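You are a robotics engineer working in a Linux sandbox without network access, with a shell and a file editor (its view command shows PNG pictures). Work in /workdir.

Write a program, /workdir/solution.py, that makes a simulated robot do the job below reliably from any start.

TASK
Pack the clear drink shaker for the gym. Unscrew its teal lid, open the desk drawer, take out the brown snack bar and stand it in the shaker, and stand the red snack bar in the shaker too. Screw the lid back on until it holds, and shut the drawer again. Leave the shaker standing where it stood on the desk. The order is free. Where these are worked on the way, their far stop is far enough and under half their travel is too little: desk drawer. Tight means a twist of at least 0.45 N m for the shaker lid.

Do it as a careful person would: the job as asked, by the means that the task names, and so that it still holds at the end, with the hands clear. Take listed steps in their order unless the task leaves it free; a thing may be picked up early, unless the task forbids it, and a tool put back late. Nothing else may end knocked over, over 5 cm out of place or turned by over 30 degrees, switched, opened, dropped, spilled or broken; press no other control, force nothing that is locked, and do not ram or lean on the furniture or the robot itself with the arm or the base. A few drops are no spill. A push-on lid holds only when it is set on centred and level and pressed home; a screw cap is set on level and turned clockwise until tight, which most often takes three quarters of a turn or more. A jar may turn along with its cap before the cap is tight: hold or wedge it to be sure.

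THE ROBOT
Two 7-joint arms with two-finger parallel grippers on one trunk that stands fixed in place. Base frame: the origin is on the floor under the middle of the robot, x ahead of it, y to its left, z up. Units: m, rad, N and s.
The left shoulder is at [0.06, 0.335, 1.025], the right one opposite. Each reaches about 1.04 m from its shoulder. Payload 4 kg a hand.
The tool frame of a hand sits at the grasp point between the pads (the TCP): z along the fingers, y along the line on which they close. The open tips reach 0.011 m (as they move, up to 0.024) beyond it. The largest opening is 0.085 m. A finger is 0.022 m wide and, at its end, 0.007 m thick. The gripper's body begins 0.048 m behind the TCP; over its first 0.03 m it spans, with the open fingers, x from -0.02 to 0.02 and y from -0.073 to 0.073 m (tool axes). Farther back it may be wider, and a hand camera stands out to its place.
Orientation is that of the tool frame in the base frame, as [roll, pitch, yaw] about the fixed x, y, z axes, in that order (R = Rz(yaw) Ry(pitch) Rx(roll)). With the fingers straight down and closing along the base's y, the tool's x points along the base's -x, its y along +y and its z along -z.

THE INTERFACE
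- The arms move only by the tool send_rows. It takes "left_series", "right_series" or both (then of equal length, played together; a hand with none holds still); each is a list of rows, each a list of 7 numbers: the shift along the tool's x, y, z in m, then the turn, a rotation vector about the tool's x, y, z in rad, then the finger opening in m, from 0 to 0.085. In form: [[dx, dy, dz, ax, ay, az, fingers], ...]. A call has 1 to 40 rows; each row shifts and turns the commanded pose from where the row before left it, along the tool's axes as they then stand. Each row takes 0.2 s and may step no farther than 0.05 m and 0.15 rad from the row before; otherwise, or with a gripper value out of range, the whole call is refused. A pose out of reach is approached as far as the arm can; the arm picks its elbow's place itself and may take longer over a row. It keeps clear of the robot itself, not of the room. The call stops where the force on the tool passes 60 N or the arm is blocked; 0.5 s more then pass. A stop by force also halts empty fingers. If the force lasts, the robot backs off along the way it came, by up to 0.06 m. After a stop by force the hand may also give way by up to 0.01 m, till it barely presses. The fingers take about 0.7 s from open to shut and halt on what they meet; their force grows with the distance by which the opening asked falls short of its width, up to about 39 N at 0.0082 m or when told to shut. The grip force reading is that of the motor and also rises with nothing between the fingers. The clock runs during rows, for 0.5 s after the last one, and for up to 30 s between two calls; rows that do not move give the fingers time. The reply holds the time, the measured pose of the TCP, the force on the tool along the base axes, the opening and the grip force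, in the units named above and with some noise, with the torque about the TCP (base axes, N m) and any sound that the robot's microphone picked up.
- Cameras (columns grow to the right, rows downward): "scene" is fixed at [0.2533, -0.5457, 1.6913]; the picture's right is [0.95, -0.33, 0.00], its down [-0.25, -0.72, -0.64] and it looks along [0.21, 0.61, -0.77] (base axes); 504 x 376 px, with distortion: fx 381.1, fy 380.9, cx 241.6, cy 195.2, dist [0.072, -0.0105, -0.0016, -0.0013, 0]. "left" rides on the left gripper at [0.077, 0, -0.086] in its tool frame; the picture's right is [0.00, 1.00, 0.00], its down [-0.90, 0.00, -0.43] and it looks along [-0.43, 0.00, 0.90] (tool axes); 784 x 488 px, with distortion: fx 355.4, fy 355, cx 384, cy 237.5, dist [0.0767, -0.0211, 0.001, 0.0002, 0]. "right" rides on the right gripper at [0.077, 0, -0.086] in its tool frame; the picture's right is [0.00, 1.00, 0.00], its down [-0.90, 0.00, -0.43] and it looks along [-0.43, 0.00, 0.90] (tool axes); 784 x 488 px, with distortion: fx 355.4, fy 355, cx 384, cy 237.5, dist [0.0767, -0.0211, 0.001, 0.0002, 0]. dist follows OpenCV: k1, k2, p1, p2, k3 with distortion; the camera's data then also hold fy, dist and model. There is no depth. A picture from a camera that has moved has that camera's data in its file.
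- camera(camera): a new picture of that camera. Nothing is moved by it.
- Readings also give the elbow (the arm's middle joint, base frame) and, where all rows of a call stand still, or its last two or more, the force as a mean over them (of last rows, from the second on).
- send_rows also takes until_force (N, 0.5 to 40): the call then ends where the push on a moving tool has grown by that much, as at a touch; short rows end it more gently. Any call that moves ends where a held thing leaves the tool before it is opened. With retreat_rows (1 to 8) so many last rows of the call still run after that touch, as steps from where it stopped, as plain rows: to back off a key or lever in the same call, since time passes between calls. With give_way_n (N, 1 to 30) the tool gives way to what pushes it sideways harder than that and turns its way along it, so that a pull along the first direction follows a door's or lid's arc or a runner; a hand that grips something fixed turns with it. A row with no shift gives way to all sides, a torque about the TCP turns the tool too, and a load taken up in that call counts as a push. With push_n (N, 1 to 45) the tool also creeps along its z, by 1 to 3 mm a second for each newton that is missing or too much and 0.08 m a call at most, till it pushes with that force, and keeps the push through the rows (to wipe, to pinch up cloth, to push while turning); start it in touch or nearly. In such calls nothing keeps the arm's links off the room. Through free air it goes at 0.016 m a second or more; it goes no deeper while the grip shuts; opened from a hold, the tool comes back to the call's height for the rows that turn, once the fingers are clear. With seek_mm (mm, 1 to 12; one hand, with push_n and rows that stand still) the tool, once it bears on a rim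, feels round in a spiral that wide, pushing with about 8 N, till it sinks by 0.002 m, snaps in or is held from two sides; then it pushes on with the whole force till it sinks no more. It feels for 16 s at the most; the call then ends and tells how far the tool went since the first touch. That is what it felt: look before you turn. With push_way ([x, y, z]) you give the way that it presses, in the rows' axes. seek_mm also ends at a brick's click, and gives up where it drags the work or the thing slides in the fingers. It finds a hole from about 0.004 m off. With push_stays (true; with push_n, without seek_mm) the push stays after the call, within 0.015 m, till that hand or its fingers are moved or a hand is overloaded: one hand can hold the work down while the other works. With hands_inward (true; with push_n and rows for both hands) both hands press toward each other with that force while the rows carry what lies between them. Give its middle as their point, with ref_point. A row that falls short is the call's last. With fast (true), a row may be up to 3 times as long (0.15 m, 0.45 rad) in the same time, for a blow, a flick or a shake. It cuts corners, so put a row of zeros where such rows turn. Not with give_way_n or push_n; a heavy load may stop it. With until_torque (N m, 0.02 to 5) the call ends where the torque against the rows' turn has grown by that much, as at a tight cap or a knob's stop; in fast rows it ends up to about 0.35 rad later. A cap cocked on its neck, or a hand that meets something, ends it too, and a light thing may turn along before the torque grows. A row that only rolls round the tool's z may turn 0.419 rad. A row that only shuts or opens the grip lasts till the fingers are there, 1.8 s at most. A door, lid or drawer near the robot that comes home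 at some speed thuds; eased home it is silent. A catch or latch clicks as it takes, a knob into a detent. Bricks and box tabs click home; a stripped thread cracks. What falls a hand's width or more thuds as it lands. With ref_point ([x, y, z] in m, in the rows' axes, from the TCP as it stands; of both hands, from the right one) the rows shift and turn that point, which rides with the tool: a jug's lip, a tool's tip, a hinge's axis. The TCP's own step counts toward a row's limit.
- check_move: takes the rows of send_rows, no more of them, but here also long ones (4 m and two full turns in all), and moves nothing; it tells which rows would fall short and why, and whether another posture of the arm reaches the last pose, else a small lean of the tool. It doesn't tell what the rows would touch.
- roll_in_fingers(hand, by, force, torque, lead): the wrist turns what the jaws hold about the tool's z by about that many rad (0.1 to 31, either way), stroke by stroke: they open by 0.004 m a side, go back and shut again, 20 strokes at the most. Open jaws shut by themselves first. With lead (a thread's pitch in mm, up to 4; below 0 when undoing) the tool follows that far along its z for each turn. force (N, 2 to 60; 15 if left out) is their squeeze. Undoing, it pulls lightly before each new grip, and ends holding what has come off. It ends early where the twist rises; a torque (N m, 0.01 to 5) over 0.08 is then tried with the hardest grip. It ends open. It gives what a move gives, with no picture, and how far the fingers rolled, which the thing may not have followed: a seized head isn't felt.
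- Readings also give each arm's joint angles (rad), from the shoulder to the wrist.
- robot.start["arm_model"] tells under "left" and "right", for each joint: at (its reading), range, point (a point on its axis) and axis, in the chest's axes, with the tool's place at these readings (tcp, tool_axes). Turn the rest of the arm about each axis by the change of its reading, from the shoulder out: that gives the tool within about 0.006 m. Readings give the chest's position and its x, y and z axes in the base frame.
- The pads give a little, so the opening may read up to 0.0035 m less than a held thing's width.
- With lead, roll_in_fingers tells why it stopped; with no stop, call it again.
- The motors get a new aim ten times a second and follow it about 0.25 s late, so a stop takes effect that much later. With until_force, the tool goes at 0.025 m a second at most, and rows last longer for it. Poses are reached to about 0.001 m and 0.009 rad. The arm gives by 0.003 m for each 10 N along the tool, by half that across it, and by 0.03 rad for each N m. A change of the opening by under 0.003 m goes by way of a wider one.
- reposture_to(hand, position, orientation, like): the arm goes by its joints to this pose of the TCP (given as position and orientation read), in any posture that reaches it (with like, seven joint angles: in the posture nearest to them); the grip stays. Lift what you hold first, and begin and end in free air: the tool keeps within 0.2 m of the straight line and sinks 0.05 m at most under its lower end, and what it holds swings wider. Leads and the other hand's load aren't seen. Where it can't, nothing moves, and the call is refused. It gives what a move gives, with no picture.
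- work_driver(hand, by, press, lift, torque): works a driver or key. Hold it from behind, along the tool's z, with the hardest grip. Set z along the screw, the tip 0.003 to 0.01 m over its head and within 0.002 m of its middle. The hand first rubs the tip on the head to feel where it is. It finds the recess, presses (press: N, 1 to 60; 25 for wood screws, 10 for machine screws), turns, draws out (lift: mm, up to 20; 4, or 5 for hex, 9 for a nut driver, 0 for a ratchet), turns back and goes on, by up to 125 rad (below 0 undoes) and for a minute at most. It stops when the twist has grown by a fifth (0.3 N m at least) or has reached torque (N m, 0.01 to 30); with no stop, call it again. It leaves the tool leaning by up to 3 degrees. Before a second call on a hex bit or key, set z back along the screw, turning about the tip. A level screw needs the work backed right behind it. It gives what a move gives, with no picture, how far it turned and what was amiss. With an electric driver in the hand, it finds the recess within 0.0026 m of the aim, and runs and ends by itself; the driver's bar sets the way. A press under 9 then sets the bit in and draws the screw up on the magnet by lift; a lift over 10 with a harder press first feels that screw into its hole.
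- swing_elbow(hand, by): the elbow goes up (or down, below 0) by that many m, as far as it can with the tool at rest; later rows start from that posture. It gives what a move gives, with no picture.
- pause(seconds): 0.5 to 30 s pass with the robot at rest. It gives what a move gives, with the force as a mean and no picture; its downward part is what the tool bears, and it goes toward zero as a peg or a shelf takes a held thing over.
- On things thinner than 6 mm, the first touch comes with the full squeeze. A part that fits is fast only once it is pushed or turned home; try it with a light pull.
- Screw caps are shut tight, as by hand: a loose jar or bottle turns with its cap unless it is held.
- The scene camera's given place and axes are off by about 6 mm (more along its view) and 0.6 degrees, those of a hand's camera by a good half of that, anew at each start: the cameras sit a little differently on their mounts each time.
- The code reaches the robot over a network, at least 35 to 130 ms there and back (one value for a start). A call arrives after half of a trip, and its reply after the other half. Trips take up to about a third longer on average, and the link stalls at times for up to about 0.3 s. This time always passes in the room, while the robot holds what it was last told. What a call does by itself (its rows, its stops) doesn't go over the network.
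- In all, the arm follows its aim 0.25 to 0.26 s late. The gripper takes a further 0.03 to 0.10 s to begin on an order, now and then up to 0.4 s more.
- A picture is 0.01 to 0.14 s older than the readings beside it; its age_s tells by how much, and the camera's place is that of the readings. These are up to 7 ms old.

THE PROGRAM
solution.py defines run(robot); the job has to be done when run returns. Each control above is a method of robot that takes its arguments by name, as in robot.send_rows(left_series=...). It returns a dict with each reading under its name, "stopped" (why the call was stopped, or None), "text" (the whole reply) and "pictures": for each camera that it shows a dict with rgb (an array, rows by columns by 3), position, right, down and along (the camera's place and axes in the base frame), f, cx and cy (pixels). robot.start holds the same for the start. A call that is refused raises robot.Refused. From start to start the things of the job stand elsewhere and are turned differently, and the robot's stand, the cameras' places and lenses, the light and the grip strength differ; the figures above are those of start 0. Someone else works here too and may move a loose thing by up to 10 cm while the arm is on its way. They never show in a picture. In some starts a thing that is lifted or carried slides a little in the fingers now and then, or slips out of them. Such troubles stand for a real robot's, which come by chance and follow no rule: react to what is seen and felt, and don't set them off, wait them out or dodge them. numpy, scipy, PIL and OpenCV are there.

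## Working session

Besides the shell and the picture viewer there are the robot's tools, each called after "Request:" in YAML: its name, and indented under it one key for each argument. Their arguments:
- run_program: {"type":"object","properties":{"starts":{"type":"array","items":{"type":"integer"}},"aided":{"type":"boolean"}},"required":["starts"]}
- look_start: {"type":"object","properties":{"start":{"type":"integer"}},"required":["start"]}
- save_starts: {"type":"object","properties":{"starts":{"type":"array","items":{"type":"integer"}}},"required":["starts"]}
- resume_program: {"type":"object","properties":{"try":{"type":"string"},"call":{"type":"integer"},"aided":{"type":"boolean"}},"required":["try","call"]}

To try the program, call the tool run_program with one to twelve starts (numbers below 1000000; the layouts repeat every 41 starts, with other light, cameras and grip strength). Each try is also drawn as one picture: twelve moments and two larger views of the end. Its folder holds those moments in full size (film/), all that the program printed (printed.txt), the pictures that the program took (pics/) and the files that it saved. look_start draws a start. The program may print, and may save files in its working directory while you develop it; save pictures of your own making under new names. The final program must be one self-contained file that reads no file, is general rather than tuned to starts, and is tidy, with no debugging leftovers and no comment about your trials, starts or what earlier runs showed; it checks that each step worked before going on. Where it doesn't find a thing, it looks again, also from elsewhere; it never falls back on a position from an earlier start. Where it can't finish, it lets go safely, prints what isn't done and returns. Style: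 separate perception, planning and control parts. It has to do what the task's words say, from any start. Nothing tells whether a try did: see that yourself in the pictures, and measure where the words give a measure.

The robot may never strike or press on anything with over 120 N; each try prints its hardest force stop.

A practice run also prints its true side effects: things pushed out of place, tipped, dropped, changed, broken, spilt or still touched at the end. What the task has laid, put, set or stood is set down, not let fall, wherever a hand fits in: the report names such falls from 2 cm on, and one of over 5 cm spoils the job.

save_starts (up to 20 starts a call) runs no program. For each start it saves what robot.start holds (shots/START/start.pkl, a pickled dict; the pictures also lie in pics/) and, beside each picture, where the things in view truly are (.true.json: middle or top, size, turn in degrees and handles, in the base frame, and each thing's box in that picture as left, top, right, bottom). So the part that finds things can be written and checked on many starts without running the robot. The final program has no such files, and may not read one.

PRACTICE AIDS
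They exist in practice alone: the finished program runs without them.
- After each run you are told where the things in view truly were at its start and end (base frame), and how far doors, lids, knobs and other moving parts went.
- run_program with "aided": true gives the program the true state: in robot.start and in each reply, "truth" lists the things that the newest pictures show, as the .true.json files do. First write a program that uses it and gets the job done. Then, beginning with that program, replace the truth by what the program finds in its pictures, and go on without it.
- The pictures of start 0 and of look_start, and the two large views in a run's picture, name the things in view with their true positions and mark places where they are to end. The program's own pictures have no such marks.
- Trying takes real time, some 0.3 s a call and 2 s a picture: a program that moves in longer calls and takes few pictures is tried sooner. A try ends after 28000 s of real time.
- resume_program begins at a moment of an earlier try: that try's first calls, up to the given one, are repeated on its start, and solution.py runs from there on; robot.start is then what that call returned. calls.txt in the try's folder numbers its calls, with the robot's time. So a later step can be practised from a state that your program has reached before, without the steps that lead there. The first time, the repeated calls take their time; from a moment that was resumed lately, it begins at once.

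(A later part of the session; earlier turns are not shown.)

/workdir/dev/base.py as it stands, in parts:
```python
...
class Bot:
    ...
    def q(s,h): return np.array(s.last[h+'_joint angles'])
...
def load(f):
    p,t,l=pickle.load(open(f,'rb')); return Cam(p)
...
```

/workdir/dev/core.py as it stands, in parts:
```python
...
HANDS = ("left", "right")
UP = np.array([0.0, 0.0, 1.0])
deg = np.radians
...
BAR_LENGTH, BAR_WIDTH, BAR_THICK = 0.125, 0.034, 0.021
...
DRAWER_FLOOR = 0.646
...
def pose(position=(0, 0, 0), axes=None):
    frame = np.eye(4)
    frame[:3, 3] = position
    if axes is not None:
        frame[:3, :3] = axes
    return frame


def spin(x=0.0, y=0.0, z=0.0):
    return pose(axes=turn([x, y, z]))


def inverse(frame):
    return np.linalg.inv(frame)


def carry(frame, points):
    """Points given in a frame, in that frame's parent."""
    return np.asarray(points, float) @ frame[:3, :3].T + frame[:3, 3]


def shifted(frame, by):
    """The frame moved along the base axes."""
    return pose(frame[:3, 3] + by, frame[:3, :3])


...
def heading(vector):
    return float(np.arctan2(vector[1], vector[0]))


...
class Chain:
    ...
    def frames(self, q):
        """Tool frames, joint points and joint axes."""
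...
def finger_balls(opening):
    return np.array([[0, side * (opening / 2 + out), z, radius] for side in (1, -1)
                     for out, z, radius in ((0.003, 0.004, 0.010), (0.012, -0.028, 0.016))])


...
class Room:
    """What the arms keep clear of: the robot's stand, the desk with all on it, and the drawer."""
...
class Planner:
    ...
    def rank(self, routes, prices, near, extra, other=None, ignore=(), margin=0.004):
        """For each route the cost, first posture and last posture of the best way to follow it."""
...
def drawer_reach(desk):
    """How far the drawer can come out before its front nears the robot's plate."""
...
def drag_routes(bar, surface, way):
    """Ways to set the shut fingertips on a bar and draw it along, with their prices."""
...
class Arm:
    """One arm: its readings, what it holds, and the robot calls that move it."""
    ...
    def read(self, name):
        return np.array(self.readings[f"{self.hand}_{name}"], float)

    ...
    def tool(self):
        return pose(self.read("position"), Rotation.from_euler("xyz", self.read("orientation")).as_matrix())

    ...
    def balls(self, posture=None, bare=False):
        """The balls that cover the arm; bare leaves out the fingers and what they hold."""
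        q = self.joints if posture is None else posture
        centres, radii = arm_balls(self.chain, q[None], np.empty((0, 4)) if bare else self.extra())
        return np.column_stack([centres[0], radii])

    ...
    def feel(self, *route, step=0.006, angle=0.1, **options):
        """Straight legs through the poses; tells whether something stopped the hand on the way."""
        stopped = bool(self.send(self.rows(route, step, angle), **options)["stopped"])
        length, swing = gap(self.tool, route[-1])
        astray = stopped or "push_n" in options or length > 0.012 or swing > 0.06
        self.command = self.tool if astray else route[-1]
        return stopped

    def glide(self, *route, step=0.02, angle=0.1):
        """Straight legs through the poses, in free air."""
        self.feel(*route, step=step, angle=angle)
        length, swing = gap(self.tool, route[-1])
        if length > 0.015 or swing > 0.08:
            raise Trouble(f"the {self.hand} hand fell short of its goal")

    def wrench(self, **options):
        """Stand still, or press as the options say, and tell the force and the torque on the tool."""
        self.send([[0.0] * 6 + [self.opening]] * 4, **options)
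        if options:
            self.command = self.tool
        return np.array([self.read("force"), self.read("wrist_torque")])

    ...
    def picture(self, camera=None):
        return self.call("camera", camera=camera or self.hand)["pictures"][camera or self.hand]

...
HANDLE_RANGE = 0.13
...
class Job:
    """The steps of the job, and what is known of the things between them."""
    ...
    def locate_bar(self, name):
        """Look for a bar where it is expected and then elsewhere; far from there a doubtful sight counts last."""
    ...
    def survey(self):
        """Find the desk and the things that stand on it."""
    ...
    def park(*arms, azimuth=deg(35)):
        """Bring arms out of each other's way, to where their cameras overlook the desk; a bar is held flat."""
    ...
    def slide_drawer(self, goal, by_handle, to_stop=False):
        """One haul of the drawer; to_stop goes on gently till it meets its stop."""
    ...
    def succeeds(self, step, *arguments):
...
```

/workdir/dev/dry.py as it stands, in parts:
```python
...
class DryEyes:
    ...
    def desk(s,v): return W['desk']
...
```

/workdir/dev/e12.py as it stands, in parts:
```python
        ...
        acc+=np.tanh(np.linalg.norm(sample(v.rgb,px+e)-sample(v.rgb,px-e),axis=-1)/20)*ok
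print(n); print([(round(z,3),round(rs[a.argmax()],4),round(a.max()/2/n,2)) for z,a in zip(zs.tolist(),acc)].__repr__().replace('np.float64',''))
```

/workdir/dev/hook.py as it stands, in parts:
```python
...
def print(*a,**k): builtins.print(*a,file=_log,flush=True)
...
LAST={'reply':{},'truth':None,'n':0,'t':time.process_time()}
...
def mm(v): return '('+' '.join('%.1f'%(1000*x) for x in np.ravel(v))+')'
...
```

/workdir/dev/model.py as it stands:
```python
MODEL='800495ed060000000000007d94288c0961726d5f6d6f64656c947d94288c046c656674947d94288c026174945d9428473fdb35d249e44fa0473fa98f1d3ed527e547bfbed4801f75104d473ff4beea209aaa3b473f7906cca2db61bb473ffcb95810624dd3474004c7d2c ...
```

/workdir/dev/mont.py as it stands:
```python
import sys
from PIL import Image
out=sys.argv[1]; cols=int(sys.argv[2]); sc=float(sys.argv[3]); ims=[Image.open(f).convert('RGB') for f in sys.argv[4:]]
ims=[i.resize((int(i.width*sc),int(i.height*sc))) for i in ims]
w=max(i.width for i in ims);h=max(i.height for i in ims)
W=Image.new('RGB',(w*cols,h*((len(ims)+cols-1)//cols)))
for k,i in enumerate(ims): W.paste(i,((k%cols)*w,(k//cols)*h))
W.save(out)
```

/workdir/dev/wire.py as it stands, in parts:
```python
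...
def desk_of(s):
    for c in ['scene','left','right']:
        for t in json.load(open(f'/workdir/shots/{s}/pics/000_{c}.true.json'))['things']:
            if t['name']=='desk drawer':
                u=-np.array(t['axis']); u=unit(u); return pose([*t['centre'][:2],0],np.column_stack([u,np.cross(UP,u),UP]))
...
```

View /workdir/runs/026_start33/film.png

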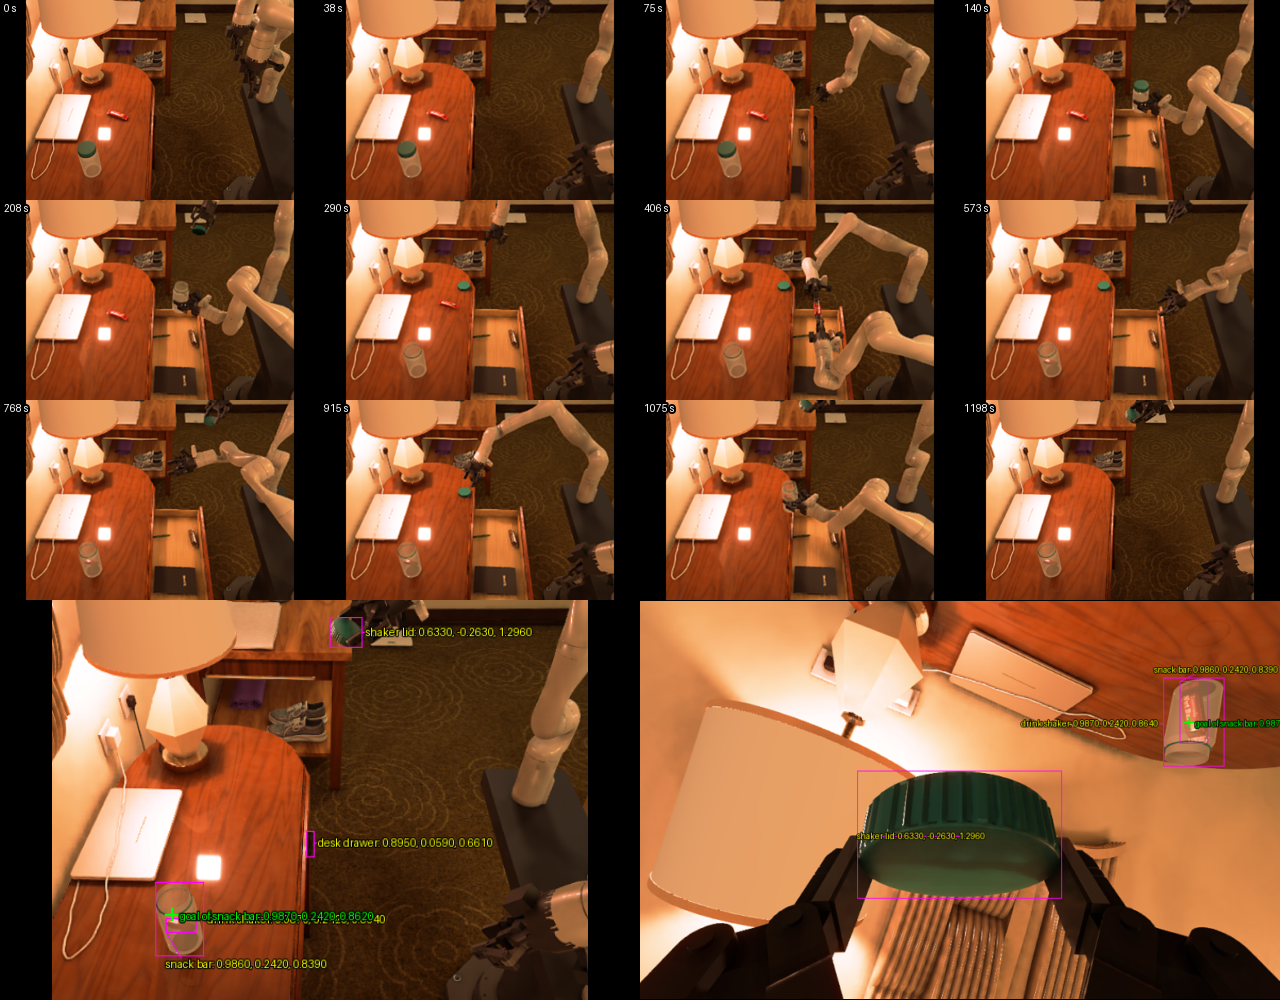

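```bash
cd /workdir/dev && cat wire.py | head -30; cat > e22.py <<'EOF'
import pickle,glob,re,numpy as np,json
from core import *
import wire
out={}
for d in sorted(glob.glob('../runs/0*_start*')):
    s=int(d.split('start')[1])%41
    if s in out: continue
    for f in sorted(glob.glob(d+'/v*.pkl')):
        p=pickle.load(open(f,'rb')); T=p.get('truth') or []
        dr=[t for t in T if t['name']=='desk drawer']; b=[t for t in T if t['name']=='snack bar' and .64<t['centre'][2]<.67]
        if dr and b:
            D=wire.desk_of(s); c=carry(inverse(D),b[0]['centre']); dd=carry(inverse(D),dr[0]['centre'])
            out[s]=(round(c[0]-dd[0],3),round(c[1],3),round(b[0]['yaw']-np.degrees(heading(D[:3,0]))),round(-dd[0],3)); break
for s in sorted(out): D=wire.desk_of(s); print(s,out[s],D[:2,3].round(2),round(np.degrees(heading(D[:3,0]))),'reach',round(drawer_reach(D),3))
pickle.dump(out,open('brown.pkl','wb'))
EOF
python e22.py | sed 's/np.float64//g'
```

```text
from base import *
def desk_of(s):
    for c in ['scene','left','right']:
        for t in json.load(open(f'/workdir/shots/{s}/pics/000_{c}.true.json'))['things']:
            if t['name']=='desk drawer':
                u=-np.array(t['axis']); u=unit(u); return pose([*t['centre'][:2],0],np.column_stack([u,np.cross(UP,u),UP]))
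def draw(im,c,P,col,sc=1):
    P=np.array(P,float); P=np.vstack([np.linspace(a,b,8) for a,b in zip(P,np.roll(P,-1,0))])
    ok=(P-c.p)@c.R[2]>0.45*np.linalg.norm(P-c.p,axis=1); uv=(c.proj(P)+.5)*sc
    for i in range(len(P)-1):
        if ok[i] and ok[i+1]: cv2.line(im,tuple(uv[i].astype(int)),tuple(uv[i+1].astype(int)),col,1)
def circ(x,y,z,r): a=np.linspace(0,2*np.pi,20,endpoint=False); return np.c_[x+r*np.cos(a),y+r*np.sin(a),z+0*a]
def rect(x0,x1,y0,y1,z): return np.array([[x0,y0,z],[x1,y0,z],[x1,y1,z],[x0,y1,z]])
def tf(T,P): return np.asarray(P)@T[:3,:3].T+T[:3,3]
if __name__=='__main__':
  ims=[]
  for s in [3,5,9,10,12,17]:
    c=shot(s,'scene'); D=desk_of(s); im=cv2.resize(c.rgb,None,fx=1.3,fy=1.3); G=(0,255,0);B=(0,255,255)
    for P in [rect(-.1,.12,-.45,.45,.74),circ(-.05,0,.74,.03),circ(-.05,0,1.1,.03),circ(0,0,0,.2),circ(0,0,.4,.07)]: draw(im,c,P,G,1.3)
    for P in [circ(.25,-.51,.78,.08),circ(.25,-.51,.92,.11),circ(.25,-.51,1.2,.2),circ(.25,-.51,1.45,.15),rect(-.155,.43,-.47,.38,.78),rect(-.15,-.15,-.3,.3,.70),rect(-.15,-.15,-.3,.3,.62)]: draw(im,c,tf(D,P),B,1.3)
    ims.append(im)
  cv2.imwrite('../pics/m.png',np.vstack([np.hstack(ims[:3]),np.hstack(ims[3:])])[:,:,::-1])
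0 ((0.149), (-0.241), -169, (0.3)) [0.8  0.06] 0 reach 0.3
1 ((0.166), (-0.056), 37, (0.3)) [ 0.9  -0.24] 0 reach 0.3
2 ((-0.085), (-0.074), -101, (0.3)) [0.84 0.01] 0 reach 0.3
4 ((-0.04), (-0.233), -52, (0.3)) [0.8  0.18] 45 reach 0.3
5 ((-0.003), (-0.17), -12, (0.3)) [0.9  0.06] 0 reach 0.3
6 ((0.0), (-0.041), -4, (0.3)) [0.84 0.01] 0 reach 0.3
7 ((0.138), (-0.173), 150, (0.3)) [0.84 0.11] 0 reach 0.3
8 ((0.161), (-0.065), 125, (0.3)) [0.9  0.06] 0 reach 0.3
11 ((0.126), (-0.11), -193, (0.301)) [0.73 0.11] 45 reach 0.3
12 ((0.145), (-0.037), -90, (0.3)) [0.84 0.11] 0 reach 0.3
15 ((-0.03), (-0.023), 25, (0.3)) [0.9  0.06] 0 reach 0.3
16 ((0.148), (-0.039), 68, (0.3)) [0.8  0.25] 45 reach 0.3
17 ((0.004), (-0.034), 91, (0.3)) [0.84 0.11] 0 reach 0.3
18 ((0.023), (-0.027), -174, (0.3)) [0.84 0.01] 0 reach 0.3
20 ((0.069), (-0.134), 90, (0.23)) [0.59 0.6 ] 45 reach 0.236
21 ((0.119), (-0.063), -48, (0.3)) [0.74 0.11] 0 reach 0.3
22 ((0.135), (-0.14), -151, (0.3)) [0.84 0.11] 0 reach 0.3
23 ((0.086), (-0.046), 168, (0.3)) [ 0.8  -0.04] 0 reach 0.3
24 ((-0.043), (-0.029), 178, (0.3)) [0.94 0.11] 0 reach 0.3
25 ((-0.01), (0.018), -7, (0.3)) [0.9  0.06] 0 reach 0.3
26 ((0.064), (-0.084), 57, (0.3)) [0.94 0.06] 0 reach 0.3
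27 ((0.025), (-0.262), 169, (0.3)) [0.9  0.01] 0 reach 0.3
28 ((-0.044), (-0.229), 130, (0.3)) [0.84 0.01] 0 reach 0.3
29 ((-0.054), (-0.249), -177, (0.3)) [0.84 0.01] 0 reach 0.3
30 ((0.155), (-0.052), 81, (0.3)) [0.8  0.25] 45 reach 0.3
31 ((-0.068), (-0.133), 8, (0.3)) [0.84 0.11] 0 reach 0.3
32 ((-0.059), (-0.172), 133, (0.3)) [0.9  0.06] 0 reach 0.3
33 ((-0.1), (-0.133), -80, (0.3)) [0.9  0.06] 0 reach 0.3
```

```bash
cd /workdir/dev && cat > fake.py <<'EOF'
import pickle,numpy as np
from core import *
import wire
np.set_printoptions(precision=3,suppress=True,linewidth=200)
class FakeRobot:
    Refused=RuntimeError
    def __init__(s,n): s.start=pickle.load(open(f'/workdir/shots/{n}/start.pkl','rb'))
def fake_travel(self,q):
    t=self.chain.frames(q[None])[0][0]; self.command=t
    self.readings[self.hand+'_joint angles']=q; self.readings[self.hand+'_position']=t[:3,3]; self.readings[self.hand+'_orientation']=Rotation.from_matrix(t[:3,:3]).as_euler('xyz')
def job_of(layout):
    Arm.travel=fake_travel
    j=Job(FakeRobot(layout)); j.room.desk=wire.desk_of(layout); j.room.surveyed=True; j.room.pulled=drawer_reach(j.room.desk)
    j.park(*j.arms); return j
def bar_at(j,u,v,yaw): return j.room.desk@pose([u-j.room.pulled,v,DRAWER_FLOOR+BAR_THICK/2])@spin(z=deg(yaw))
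EOF
cat > e23.py <<'EOF'
from fake import *
import time
for L,b in ((30,(.155,-.052,81)),(16,(.148,-.039,68)),(10,(.129,-.188,-126)),(33,(-.1,-.133,-80))):
    j=job_of(L); bar=bar_at(j,*b); print(L,j.room.desk[:2,3],np.degrees(heading(j.room.desk[:3,0])))
    routes,prices=drag_routes(bar,DRAWER_FLOOR,-j.room.desk[:3,0]); routes=np.array(routes)
    opts=list(itertools.product((-0.036, 0.0, 0.036),[0,25,-25,50,-50],[30,45,55,62,68],(0,1),(3,6)))
    for m in (-.002,-.006,-.012,-.02):
        for a in j.arms:
            t=time.time(); c,_,_=a.planner.rank(routes,prices,a.joints,finger_balls(0),a.other.balls(),(),m)
            print('  ',m,a.hand,np.isfinite(c).sum(),[opts[k] for k in np.argsort(c)[:3] if np.isfinite(c[k])],'%.1f'%(time.time()-t))
EOF
python e23.py; grep -E 'find_bar|Trouble' ../runs/026_start30/log.txt | sed -n 6,12p
```

```text
30 [0.803 0.25 ] 45.0
   -0.002 left 19 [(0.036, 0, 62, 0, 6), (-0.036, 0, 55, 0, 6), (0.0, 0, 62, 0, 6)] 2.3
   -0.002 right 21 [(-0.036, 0, 55, 0, 6), (-0.036, 0, 62, 0, 3), (0.036, 0, 62, 0, 6)] 3.4
   -0.006 left 29 [(0.036, 0, 62, 0, 6), (-0.036, 0, 55, 0, 6), (0.0, 0, 62, 0, 6)] 2.8
   -0.006 right 33 [(-0.036, 0, 55, 0, 6), (-0.036, 0, 62, 0, 3), (0.036, 0, 62, 0, 6)] 3.7
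   -0.012 left 52 [(0.036, 0, 62, 0, 6), (-0.036, 0, 55, 0, 6), (0.0, 0, 62, 0, 6)] 3.3
   -0.012 right 68 [(-0.036, 0, 55, 0, 6), (-0.036, 0, 62, 0, 3), (0.036, 0, 62, 0, 6)] 4.3
   -0.02 left 80 [(0.036, 0, 62, 0, 6), (-0.036, 0, 55, 0, 6), (0.0, 0, 62, 0, 6)] 3.7
   -0.02 right 110 [(-0.036, 0, 55, 0, 6), (-0.036, 0, 62, 0, 3), (0.036, 0, 62, 0, 6)] 5.1
16 [0.803 0.25 ] 45.0
   -0.002 left 27 [(-0.036, 0, 55, 0, 6), (-0.036, 0, 55, 0, 3), (-0.036, 0, 45, 0, 6)] 2.9
   -0.002 right 35 [(-0.036, 0, 55, 0, 6), (-0.036, 0, 55, 0, 3), (-0.036, 0, 45, 0, 6)] 4.3
   -0.006 left 36 [(-0.036, 0, 55, 0, 6), (-0.036, 0, 55, 0, 3), (-0.036, 0, 45, 0, 6)] 3.1
   -0.006 right 49 [(-0.036, 0, 55, 0, 6), (-0.036, 0, 55, 0, 3), (-0.036, 0, 45, 0, 6)] 4.1
   -0.012 left 61 [(-0.036, 0, 55, 0, 6), (-0.036, 0, 55, 0, 3), (-0.036, 0, 45, 0, 6)] 3.6
   -0.012 right 84 [(-0.036, 0, 55, 0, 6), (-0.036, 0, 55, 0, 3), (-0.036, 0, 45, 0, 6)] 4.8
   -0.02 left 84 [(-0.036, 0, 55, 0, 6), (-0.036, 0, 55, 0, 3), (-0.036, 0, 45, 0, 6)] 3.6
   -0.02 right 116 [(-0.036, 0, 55, 0, 6), (-0.036, 0, 55, 0, 3), (-0.036, 0, 45, 0, 6)] 5.0
10 [0.662 0.25 ] 45.0
   -0.002 left 0 [] 0.9
   -0.002 right 0 [] 1.8
   -0.006 left 0 [] 1.2
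   -0.006 right 0 [] 1.9
   -0.012 left 0 [] 1.1
   -0.012 right 0 [] 1.9
   -0.02 left 0 [] 1.5
   -0.02 right 1 [(0.036, 0, 68, 0, 3)] 2.4
33 [0.895 0.059] -0.0
   -0.002 left 0 [] 2.5
   -0.002 right 0 [] 2.1
   -0.006 left 0 [] 3.1
   -0.006 right 0 [] 2.2
   -0.012 left 0 [] 3.5
   -0.012 right 0 [] 2.6
   -0.02 left 4 [(0.0, 0, 45, 1, 6), (0.0, 0, 45, 0, 6), (0.036, 0, 62, 1, 6)] 3.9
   -0.02 right 4 [(0.0, 0, 45, 0, 6), (0.0, 0, 45, 1, 6), (0.036, 0, 62, 1, 6)] 2.7
197   see find_bar take_bar/locate_bar (-0.5 -1.0 0.5) -2 deg [2.35 1.21] 
214   see find_bar take_bar/locate_bar None [1.39 1.12] 
217   see find_bar take_bar/locate_bar (-1.6 -0.3 0.5) 3 deg [2.12 1.53] 
Trouble: no hand reaches the brown bar.
222   see find_bar take_bar/locate_bar (0.3 -1.5 0.5) 3 deg [2.59 1.29] 
Trouble: no hand reaches the brown bar.
227   see find_bar take_bar/locate_bar (-0.2 -0.3 0.5) 4 deg [2.53 1.65] 
```

```bash
cd /workdir && sed -n '/pack brown/,/no hand reaches/p' runs/026_start30/log.txt | head -24 | cut -c1-200; ls runs/026_start30/v19[0-9]*.png runs/026_start30/v2[01]*.png; cd dev; python - <<'EOF'
import pickle,glob,numpy as np,wire
from core import *
for f in sorted(glob.glob('../runs/026_start30/v2[01]*.pkl')+glob.glob('../runs/026_start30/v19*.pkl')):
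    p=pickle.load(open(f,'rb')); D=wire.desk_of(30)
    print(f[20:50],[ (carry(inverse(D),t['centre']).round(3),t['yaw']-45,t['tilt']) for t in p['truth'] if t['name']=='snack bar' and t['centre'][2]<.75], p['pulled'], (inverse(D)@p['desk'])[:2,3].round(3))
EOF
```

```text
== pack brown bar call 172 t 386.7
180   see find_bar take_bar/locate_bar (-3.3 0.7 0.5) 2 deg [2.41 1.21] 
   cpu 8 s take_bar/drag_bar
183 l take_bar/drag_bar (420.1 480.0 1179.3) F [-0.8 -0.4 -0.2] Mz -0.01 w 0.0 
189 l take_bar/drag_bar (704.3 124.6 687.2) F [ 1.3  0.6 -0.1] Mz -0.02 w 0.0 row 5 (left): F
197   see find_bar take_bar/locate_bar (-0.5 -1.0 0.5) -2 deg [2.35 1.21] 
   cpu 8 s take_bar/drag_bar
200 l take_bar/drag_bar (420.4 480.1 1180.0) F [ 0.1  0.4 -0.1] Mz 0.02 w 0.0 
214   see find_bar take_bar/locate_bar None [1.39 1.12] 
217   see find_bar take_bar/locate_bar (-1.6 -0.3 0.5) 3 deg [2.12 1.53] 
Trouble: no hand reaches the brown bar.
runs/026_start30/v197_right_drawer_views-view_from.png
runs/026_start30/v214_right_drawer_views-view_from.png
runs/026_start30/v217_right_drawer_views-view_from.png
v197_right_drawer_views-view_f [(array([-0.145, -0.054,  0.656]), 83.0, 0)] 0.3 [-0.003 -0.003]
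v214_right_drawer_views-view_f [(array([-0.1  , -0.098,  0.656]), 83.0, 0)] 0.3 [-0.003 -0.003]
v217_right_drawer_views-view_f [(array([-0.1  , -0.098,  0.656]), 83.0, 0)] 0.3 [-0.003 -0.003]
```

```bash
cd /workdir && grep -l drag_bar runs/*/log.txt; for f in $(grep -l drag_bar runs/*/log.txt | grep -v 026_); do echo $f; grep -A1 -E 'drag_bar' $f | grep -v cpu | head -8 | cut -c1-160; done 2>&1 | head -50; grep -n "drag" -r src_bak1/e_job.py | head
```

```text
runs/017_start18/log.txt
runs/017_start5/log.txt
runs/018_start12/log.txt
runs/018_start20/log.txt
runs/020_start20/log.txt
runs/026_start30/log.txt
runs/017_start18/log.txt
96 r take_bar/drag_bar (400.3 -499.8 1130.2) F [-0.3  0.8  0.4] Mz -0.02 w 0.0 
102 r take_bar/drag_bar (985.0 31.6 820.8) F [0.2 0.8 0.2] Mz -0.01 w 0.0 row 5 (right): F
113 r take_bar/drag_bar (400.5 -500.0 1129.6) F [-0.3 -0.7 -0.8] Mz -0.01 w 0.0 
118 r take_bar/drag_bar (930.7 34.0 822.6) F [-0.8 -0.1  0.7] Mz 0.01 w 0.0 row 5 (right): F
135 r pack/take_bar (878.9 41.6 805.6) F [-1.1 -0.3  1.5] Mz -0.00 w 33.0 
runs/017_start5/log.txt
100 l take_bar/drag_bar (399.7 500.5 1130.0) F [-0.4  0.2  0.8] Mz -0.02 w 0.2 
106 l take_bar/drag_bar (1003.7 131.4 820.8) F [ 0.3 -0.1  1.9] Mz 0.01 w 0.2 row 5 (left): F
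117 l take_bar/drag_bar (399.7 500.0 1129.9) F [-0.4 -0.5  0.7] Mz -0.03 w 0.2 
123 l take_bar/drag_bar (945.5 120.7 820.9) F [-0.6 -1.   0.8] Mz -0.00 w 0.2 row 5 (left): F
134 l take_bar/drag_bar (400.1 499.9 1130.4) F [-0.2  0.  -0.6] Mz 0.04 w 0.2 
140 l take_bar/drag_bar (897.4 124.8 824.5) F [ 0.1  0.7 -0.5] Mz -0.04 w 0.2 row 5 (left): F
157 r pack/take_bar (841.1 128.6 804.2) F [ 0.1 -0.3  1.8] Mz 0.02 w 33.3 
runs/018_start12/log.txt
166 l take_bar/drag_bar (400.0 500.1 1130.2) F [ 0.  -0.3  0.1] Mz -0.01 w 0.0 
173 l take_bar/drag_bar (676.2 107.2 689.3) F [-0.2  0.5  1. ] Mz 0.00 w 0.0 row 5 (left): F
184 l take_bar/drag_bar (400.3 500.1 1130.0) F [ 0.2 -0.2  0.4] Mz 0.02 w 0.0 
191 l take_bar/drag_bar (678.0 35.0 688.7) F [0.1 0.1 0.3] Mz -0.01 w 0.0 row 5 (left): F
210 r pack/take_bar (629.5 36.3 670.7) F [0.6 0.5 2.2] Mz 0.01 w 33.3 
runs/018_start20/log.txt
174 l take_bar/drag_bar (400.1 500.2 1129.8) F [-0.3  0.8  0.3] Mz -0.03 w 0.0 
177 !! take_bar/drag_bar reposture_to was refused: it found no way there; nothing moved | 
Trouble: reposture_to was refused: it found no way there; nothing moved.
185 l take_bar/drag_bar (399.8 500.2 1130.4) F [ 0.6  0.3 -0.2] Mz -0.02 w 0.0 
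189 !! take_bar/drag_bar reposture_to was refused: it found no way there; nothing moved | 
Trouble: reposture_to was refused: it found no way there; nothing moved.
197 l take_bar/drag_bar (400.2 500.3 1129.8) F [-0.5 -0.3 -0.1] Mz 0.02 w 0.0 
199 !! take_bar/drag_bar reposture_to was refused: it found no way there; nothing moved | 
runs/020_start20/log.txt
174 l take_bar/drag_bar (400.3 500.2 1130.0) F [-0.2  0.2 -0.3] Mz 0.05 w 0.0 
   !! from left [ 0.64  0.35  0.96  1.9   1.13 -1.38 -0.92] to [ 0.58  0.52  0.64  1.98  0.27 -1.17 -0.54] other 0.552 room 0.061 z [1.26 1.27 1.23] xy [0.74 0.
177 !! take_bar/drag_bar reposture_to was refused: it found no way there; nothing moved | 
511:                self.drag_bar(name, surface)
551:    def drag_bar(self, name, surface):
553:        routes, prices = drag_routes(self.bars[name], surface, -self.room.desk[:3, 0])
```

```bash
cd /workdir && python dev/mont.py pics/m.png 2 0.8 runs/026_start30/v180*.png runs/026_start30/v197*.png runs/026_start30/v214*.png runs/026_start30/v217*.png
```

```text
(no output)
```

View /workdir/pics/m.png

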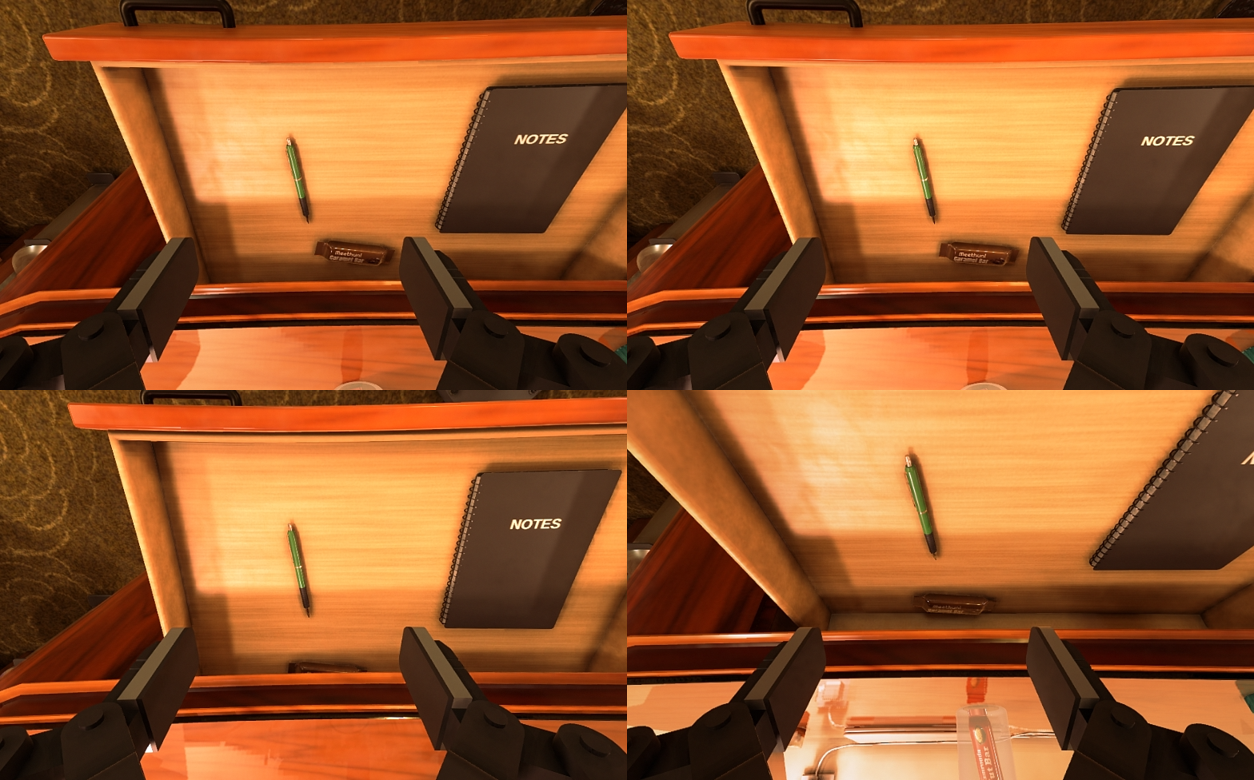

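```bash
cd /workdir && cat > dev/x8.py <<'EOF'

def run(robot):
    old=pickle.loads(bytes.fromhex(MODEL))
    for k,v in old.items(): robot.start.setdefault(k,v)
    room=Room(); rd=dict(robot.start); A=[Arm(robot,h,rd,room) for h in HANDS]; A[0].other,A[1].other=A[::-1]
    W=A[0]; W.opening=0.0; Arm.call=_call
    D=pose([.803,.25,0])@spin(z=deg(45)); I=inverse(D)
    def bar():
        r=robot.camera(camera='left'); t=[t for t in r['truth'] if t['name']=='snack bar' and t['centre'][2]<.75]
        if not t: r=robot.camera(camera='right'); t=[t for t in r['truth'] if t['name']=='snack bar' and t['centre'][2]<.75]
        return (mm(carry(I,t[0]['centre'])),t[0]['yaw']-45,t[0]['tilt']) if t else None
    def tip(): T=W.tool; return mm(carry(I,carry(T,[-0.011*np.sign(T[2,0]),0,0.024])))
    print(bar(),tip(),(I@W.tool).round(2))
    above=W.tool; out=-D[:3,0]; way=(W.tool[:3,:3].T@-UP).tolist()
    for push in (5,2,12):
        W.glide(above); z=W.wrench()
        W.feel(shifted(above,-0.014*UP),step=0.003,until_force=3); print('push',push,'touch',tip())
        for k in range(3):
            W.feel(shifted(W.command,0.005*out),step=0.0025,push_n=push,push_way=way); print('   ',tip(),(D[:3,:3].T@(W.read('force')-z[0])).round(1),bar())
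        W.glide(shifted(W.command,0.006*UP))
EOF
./build model x8; sed -n 183,192p runs/026_start30/calls.txt | tr '\n' ';'
```

```text
183 420.6 s send_rows;184 424.7 s reposture_to;185 427.6 s reposture_to;186 429.2 s reposture_to;187 431.6 s send_rows;188 433.4 s send_rows;189 434.9 s send_rows;190 438.7 s send_rows;191 440.2 s send_rows;192 441.4 s send_rows;
```

Request:
resume_program:
  try: "026_start30"
  call: 188
  aided: true

```text
start 30: the program ran to its end; ended at 455 s after 31 calls; force stops 0; side effects: none; picture: runs/030_start30/film.png
truly, at the start (base frame, m): drink shaker middle [0.86, 0.235, 0.864], turned -152.0 degrees; desk drawer middle [0.803, 0.25, 0.661], slid to 0.0 (shut 0.0, open 0.3); snack bar middle [0.856, 0.414, 0.79], turned 144.0 degrees
truly, at the end (base frame, m): drink shaker middle [0.861, 0.233, 0.864], turned -149.0 degrees; desk drawer middle [0.591, 0.038, 0.661], slid to 0.3 (shut 0.0, open 0.3); snack bar middle [0.741, 0.106, 0.656], turned 129.0 degrees; snack bar middle [0.861, 0.235, 0.841], turned -105.0 degrees; pen middle [0.708, -0.042, 0.651], turned 55.0 degrees; notebook middle [0.495, 0.141, 0.652], turned 135.0 degrees; shaker lid middle [0.521, 0.386, 0.79], turned -175.0 degrees
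truly, parts that move: desk drawer slides from 0 (shut) to 300 (open) mm: 0 at the start, 0 to 300 on the way, 300 at the end; laptop lid turns from 0 (shut) to 125 (open) degrees: -0 at the start, -0 to -0 on the way, -0 at the end
```

```bash
cd /workdir && cat runs/030_start30/log.txt
```

```text
('(-144.2 -52.3 656.0)', 81.0, 0) (-142.0 -17.6 672.6) [[ 0.47 -0.    0.88 -0.16]
 [-0.   -1.   -0.   -0.02]
 [ 0.88  0.   -0.47  0.69]
 [ 0.    0.    0.    1.  ]]
push 5 touch (-141.7 -19.2 665.8)
    (-144.5 -19.5 666.1) [1.1 0.2 5.8] ('(-146.4 -53.0 657.0)', 81.0, 6)
    (-150.0 -18.4 666.4) [-0.1  1.8  6.9] ('(-149.2 -53.0 659.0)', 81.0, 22)
    (-155.5 -19.0 665.2) [0.8 0.2 4.6] ('(-149.9 -53.7 659.0)', 81.0, 25)
push 2 touch (-142.7 -18.1 666.1)
    (-147.3 -17.2 666.4) [0.  0.4 4. ] ('(-147.8 -54.4 657.0)', 81.0, 11)
    (-153.8 -16.9 665.6) [-0.4  0.2  0. ] ('(-144.2 -55.2 656.0)', 82.0, 0)
    (-158.6 -16.9 663.2) [-0.1 -0.4 -0.2] ('(-144.2 -55.2 656.0)', 82.0, 0)
push 12 touch (-141.6 -18.4 666.0)
    (-143.1 -18.1 666.0) [ 3.   2.  11.8] ('(-143.5 -55.9 656.0)', 82.0, 3)
    (-148.6 -20.6 666.0) [ 2.3  1.4 13.4] ('(-148.5 -58.0 657.0)', 82.0, 6)
    (-154.4 -19.9 666.2) [ 0.6  0.8 13.2] ('(-152.0 -57.3 659.0)', 83.0, 22)
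```

```bash
cd /workdir && ls -d runs/*_start{10,51,20,61,3,44,9,50} 2>/dev/null | tr '\n' ' '; cd dev; python - <<'EOF'
from fake import *
import os
for s in range(41):
    if os.path.exists(f'../shots/{s}'):
        D=wire.desk_of(s); r=drawer_reach(D)
        if r<.3: print(s,D[:2,3].round(3),round(np.degrees(heading(D[:3,0]))),round(r,3))
EOF
ls ../shots | tr '\n' ' '; for d in ../runs/*_start{10,51,20,61}; do echo $d; grep -hE 'slide_drawer|open_drawer' $d/log.txt | tail -2 | cut -c1-150; done
```

```text
runs/009_start10 runs/009_start20 runs/009_start3 runs/009_start9 runs/017_start20 runs/018_start20 runs/020_start20 runs/022_start44 runs/022_start50 runs/022_start51 runs/022_start61 10 [0.662 0.25 ] 45 0.21
20 [0.591 0.603] 45 0.236
0 1 10 11 12 13 14 15 16 17 18 19 2 20 21 22 23 24 25 26 27 28 29 3 30 31 32 33 34 35 36 37 38 39 4 5 6 7 8 9 ../runs/009_start10
../runs/022_start51
../runs/009_start20
../runs/017_start20
24 l open_drawer/slide_drawer (625.6 292.6 666.2) F [1.  0.1 1.1] Mz 0.19 w 11.8 
36 l open_drawer/slide_drawer (553.6 255.6 725.8) F [1.6 2.1 0.8] Mz 0.31 w 26.1 
../runs/018_start20
24 l open_drawer/slide_drawer (625.6 292.7 666.4) F [0.5 0.5 1.4] Mz 0.02 w 12.1 
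36 l open_drawer/slide_drawer (554.5 255.7 725.6) F [1.2 1.1 0.5] Mz -0.18 w 25.9 
../runs/020_start20
24 l open_drawer/slide_drawer (625.0 292.5 666.5) F [0.4 0.9 1.9] Mz 0.14 w 12.1 
36 l open_drawer/slide_drawer (554.4 255.5 725.7) F [1.7 1.6 0.4] Mz -0.16 w 25.9 
../runs/022_start61grep: ../runs/009_start10/log.txt: No such file or directory
grep: ../runs/009_start20/log.txt: No such file or directory
```

```bash
cd /workdir && cat > dev/x9.py <<'EOF'

_fingers=Arm.fingers
def run(robot):
    j=Job(robot); LAST['job']=j; j.survey(); j.slide_drawer(HANDLE_RANGE,True)
    def fingers(self,o):
        if o==0.066 and self.opening==0:
            way=-j.room.desk[:3,0]; p=self.tool[:3,3]
            self.feel(shifted(self.command,0.1*way),step=0.003,until_force=14)
            print('went on',mm((self.tool[:3,3]-p)@way),j.room.pulled,self.read('force')); j.room.pulled+=(self.tool[:3,3]-p)@way
            self.command=self.tool; self.picture('scene')
        return _fingers(self,o)
    Arm.fingers=fingers
    j.succeeds(j.open_drawer); j.locate_bar('brown bar')
EOF
./build x9
```

```text
(no output)
```

Request:
run_program:
  starts: [10,20]
  aided: true

```text
start 10: the program ran to its end; ended at 172 s after 78 calls; force stops 0; side effects: none; picture: runs/031_start10/film.png
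truly, at the start (base frame, m): drink shaker middle [0.694, 0.39, 0.864], turned -121.0 degrees; desk drawer middle [0.662, 0.25, 0.661], slid to 0.0 (shut 0.0, open 0.3); snack bar middle [0.841, 0.192, 0.79], turned -15.0 degrees
truly, at the end (base frame, m): drink shaker middle [0.694, 0.39, 0.864], turned -121.0 degrees; desk drawer middle [0.503, 0.092, 0.661], slid to 0.2236 (shut 0.0, open 0.3); snack bar middle [0.728, 0.05, 0.656], turned -80.0 degrees; snack bar middle [0.841, 0.192, 0.79], turned -15.0 degrees; shaker lid middle [0.694, 0.39, 0.941], turned -121.0 degrees
truly, parts that move: desk drawer slides from 0 (shut) to 300 (open) mm: 0 at the start, 0 to 223.8 on the way, 223.6 at the end

start 20: the program ran to its end; ended at 135 s after 60 calls; force stops 0; side effects: none; picture: runs/031_start20/film.png
truly, at the start (base frame, m): drink shaker middle [0.506, 0.764, 0.864], turned 84.0 degrees; desk drawer middle [0.591, 0.603, 0.661], slid to 0.0 (shut 0.0, open 0.3); snack bar middle [0.7, 0.697, 0.79], turned 133.0 degrees
truly, at the end (base frame, m): drink shaker middle [0.506, 0.764, 0.864], turned 84.0 degrees; desk drawer middle [0.417, 0.43, 0.661], slid to 0.2456 (shut 0.0, open 0.3); snack bar middle [0.561, 0.383, 0.656], turned 135.0 degrees; snack bar middle [0.7, 0.697, 0.79], turned 133.0 degrees; pen middle [0.483, 0.299, 0.651], turned 55.0 degrees; notebook middle [0.321, 0.533, 0.652], turned 135.0 degrees
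truly, parts that move: desk drawer slides from 0 (shut) to 300 (open) mm: 0 at the start, 0 to 245.6 on the way, 245.6 at the end
```

```bash
cd /workdir && tail -n 7 runs/031_start10/log.txt runs/031_start20/log.txt | cut -c1-200
```

```text
==> runs/031_start10/log.txt <==
50   see find_bar locate_bar None [1.71 1.52] 
55   see find_bar locate_bar None [1.75 1.67] 
58   see find_bar locate_bar None [2.07 1.35] 
64   see find_bar locate_bar None [1.54 1.31] 
73   see find_bar locate_bar None [2.23 1.75] 
78   see find_bar locate_bar None [1.33 1.2 ] 
78   see find_bar locate_bar (-122.2 142.4 -133.5) -66 deg ERR [1.76 1.75] 

==> runs/031_start20/log.txt <==
27   see find_bar survey/locate_bar (-0.7 -1.2 0.5) -1 deg [2.42 1.85] 
33 l slide_drawer (629.8 296.1 664.4) F [-0.3 -0.2  1. ] Mz -0.00 w 34.5 row 11 (left): F
35 l slide_drawer (626.5 292.3 666.0) F [1.5 2.6 2.5] Mz 0.05 w 12.4 
48 l open_drawer/slide_drawer (554.1 254.4 725.2) F [2.  1.8 0.5] Mz 0.13 w 26.0 
50 l open_drawer/slide_drawer (468.6 169.3 725.3) F [0.4 1.6 0.8] Mz 0.01 w 26.0 row 10 (left): F
went on (16.1) 0.2292237137833124 [0.4 1.6 0.8]
60   see find_bar locate_bar (-0.2 1.6 0.5) -0 deg [2.75 1.26] 
```

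```bash
cd /workdir && ls runs/031_start10/v0[4-7]*.png | tr '\n' ' '; python dev/mont.py pics/m.png 2 0.8 $(ls runs/031_start10/v0[4-6]*drawer_views*.png | head -4); sed -n '/^def find_bar/,/^def bar_in_fingers/p' src/b_see.py
```

```text
runs/031_start10/v041_right_drawer_views-view_from.png runs/031_start10/v044_right_drawer_views-view_from.png runs/031_start10/v047_right_drawer_views-view_from.png runs/031_start10/v050_right_drawer_views-view_from.png runs/031_start10/v054_left_desk_views-overview.png runs/031_start10/v055_right_desk_views-overview.png runs/031_start10/v058_left_desk_views-view_from.png runs/031_start10/v064_left_desk_views-view_from.png runs/031_start10/v073_right_desk_views-view_from.png runs/031_start10/v078_scene_desk_views-scene_view.png def find_bar(views, room, name, surface, near=None, lenient=False):
    """The frame of the red or the brown bar lying on a surface, or None; its x keeps close to that of near."""
    red = name == "red bar"
    options = []
    for view in views:
        plan = surface_plan(view, room, surface, near)
        if plan.clear.sum() * plan.pitch ** 2 < 0.01:
            continue
        relief, letters = (red_relief if red else brown_relief)(plan), lettering(plan)
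        evidence = 0.6 * np.tanh(relief / 0.5) + 0.5 * np.tanh(cv2.blur(letters, (5, 5)) / 0.15)
        for likeness, frame in bar_candidates(plan, evidence):
            frame, match = fit_bar(plan, relief, frame, near)
            face, whole = (plan.covered(carry(frame, body)) * plan.clear > 0 for body in (BAR_FACE, 0.8 * BAR_BODY))
            if face.sum() > 100 and all(gap(frame, decoy)[0] > 0.03 for decoy in room.decoys):
                options.append((2 * likeness + match + 3 * min(letters[face].mean(), 0.2), frame, likeness, np.percentile(hue(plan.rgb[whole]), 30)))
    LOG["bar"] = options
    options = [option for option in options if (option[3] < 0.2) == red]
    score, frame = max(options, key=lambda option: option[0], default=(0, None))[:2]
    if score < (1.2 if red else 2.0) - 0.4 * lenient:
        return None
    return frame @ spin(z=np.pi) if near is not None and frame[:3, 0] @ near[:3, 0] < 0 else frame


def bar_in_fingers(view, tool, bar):
```

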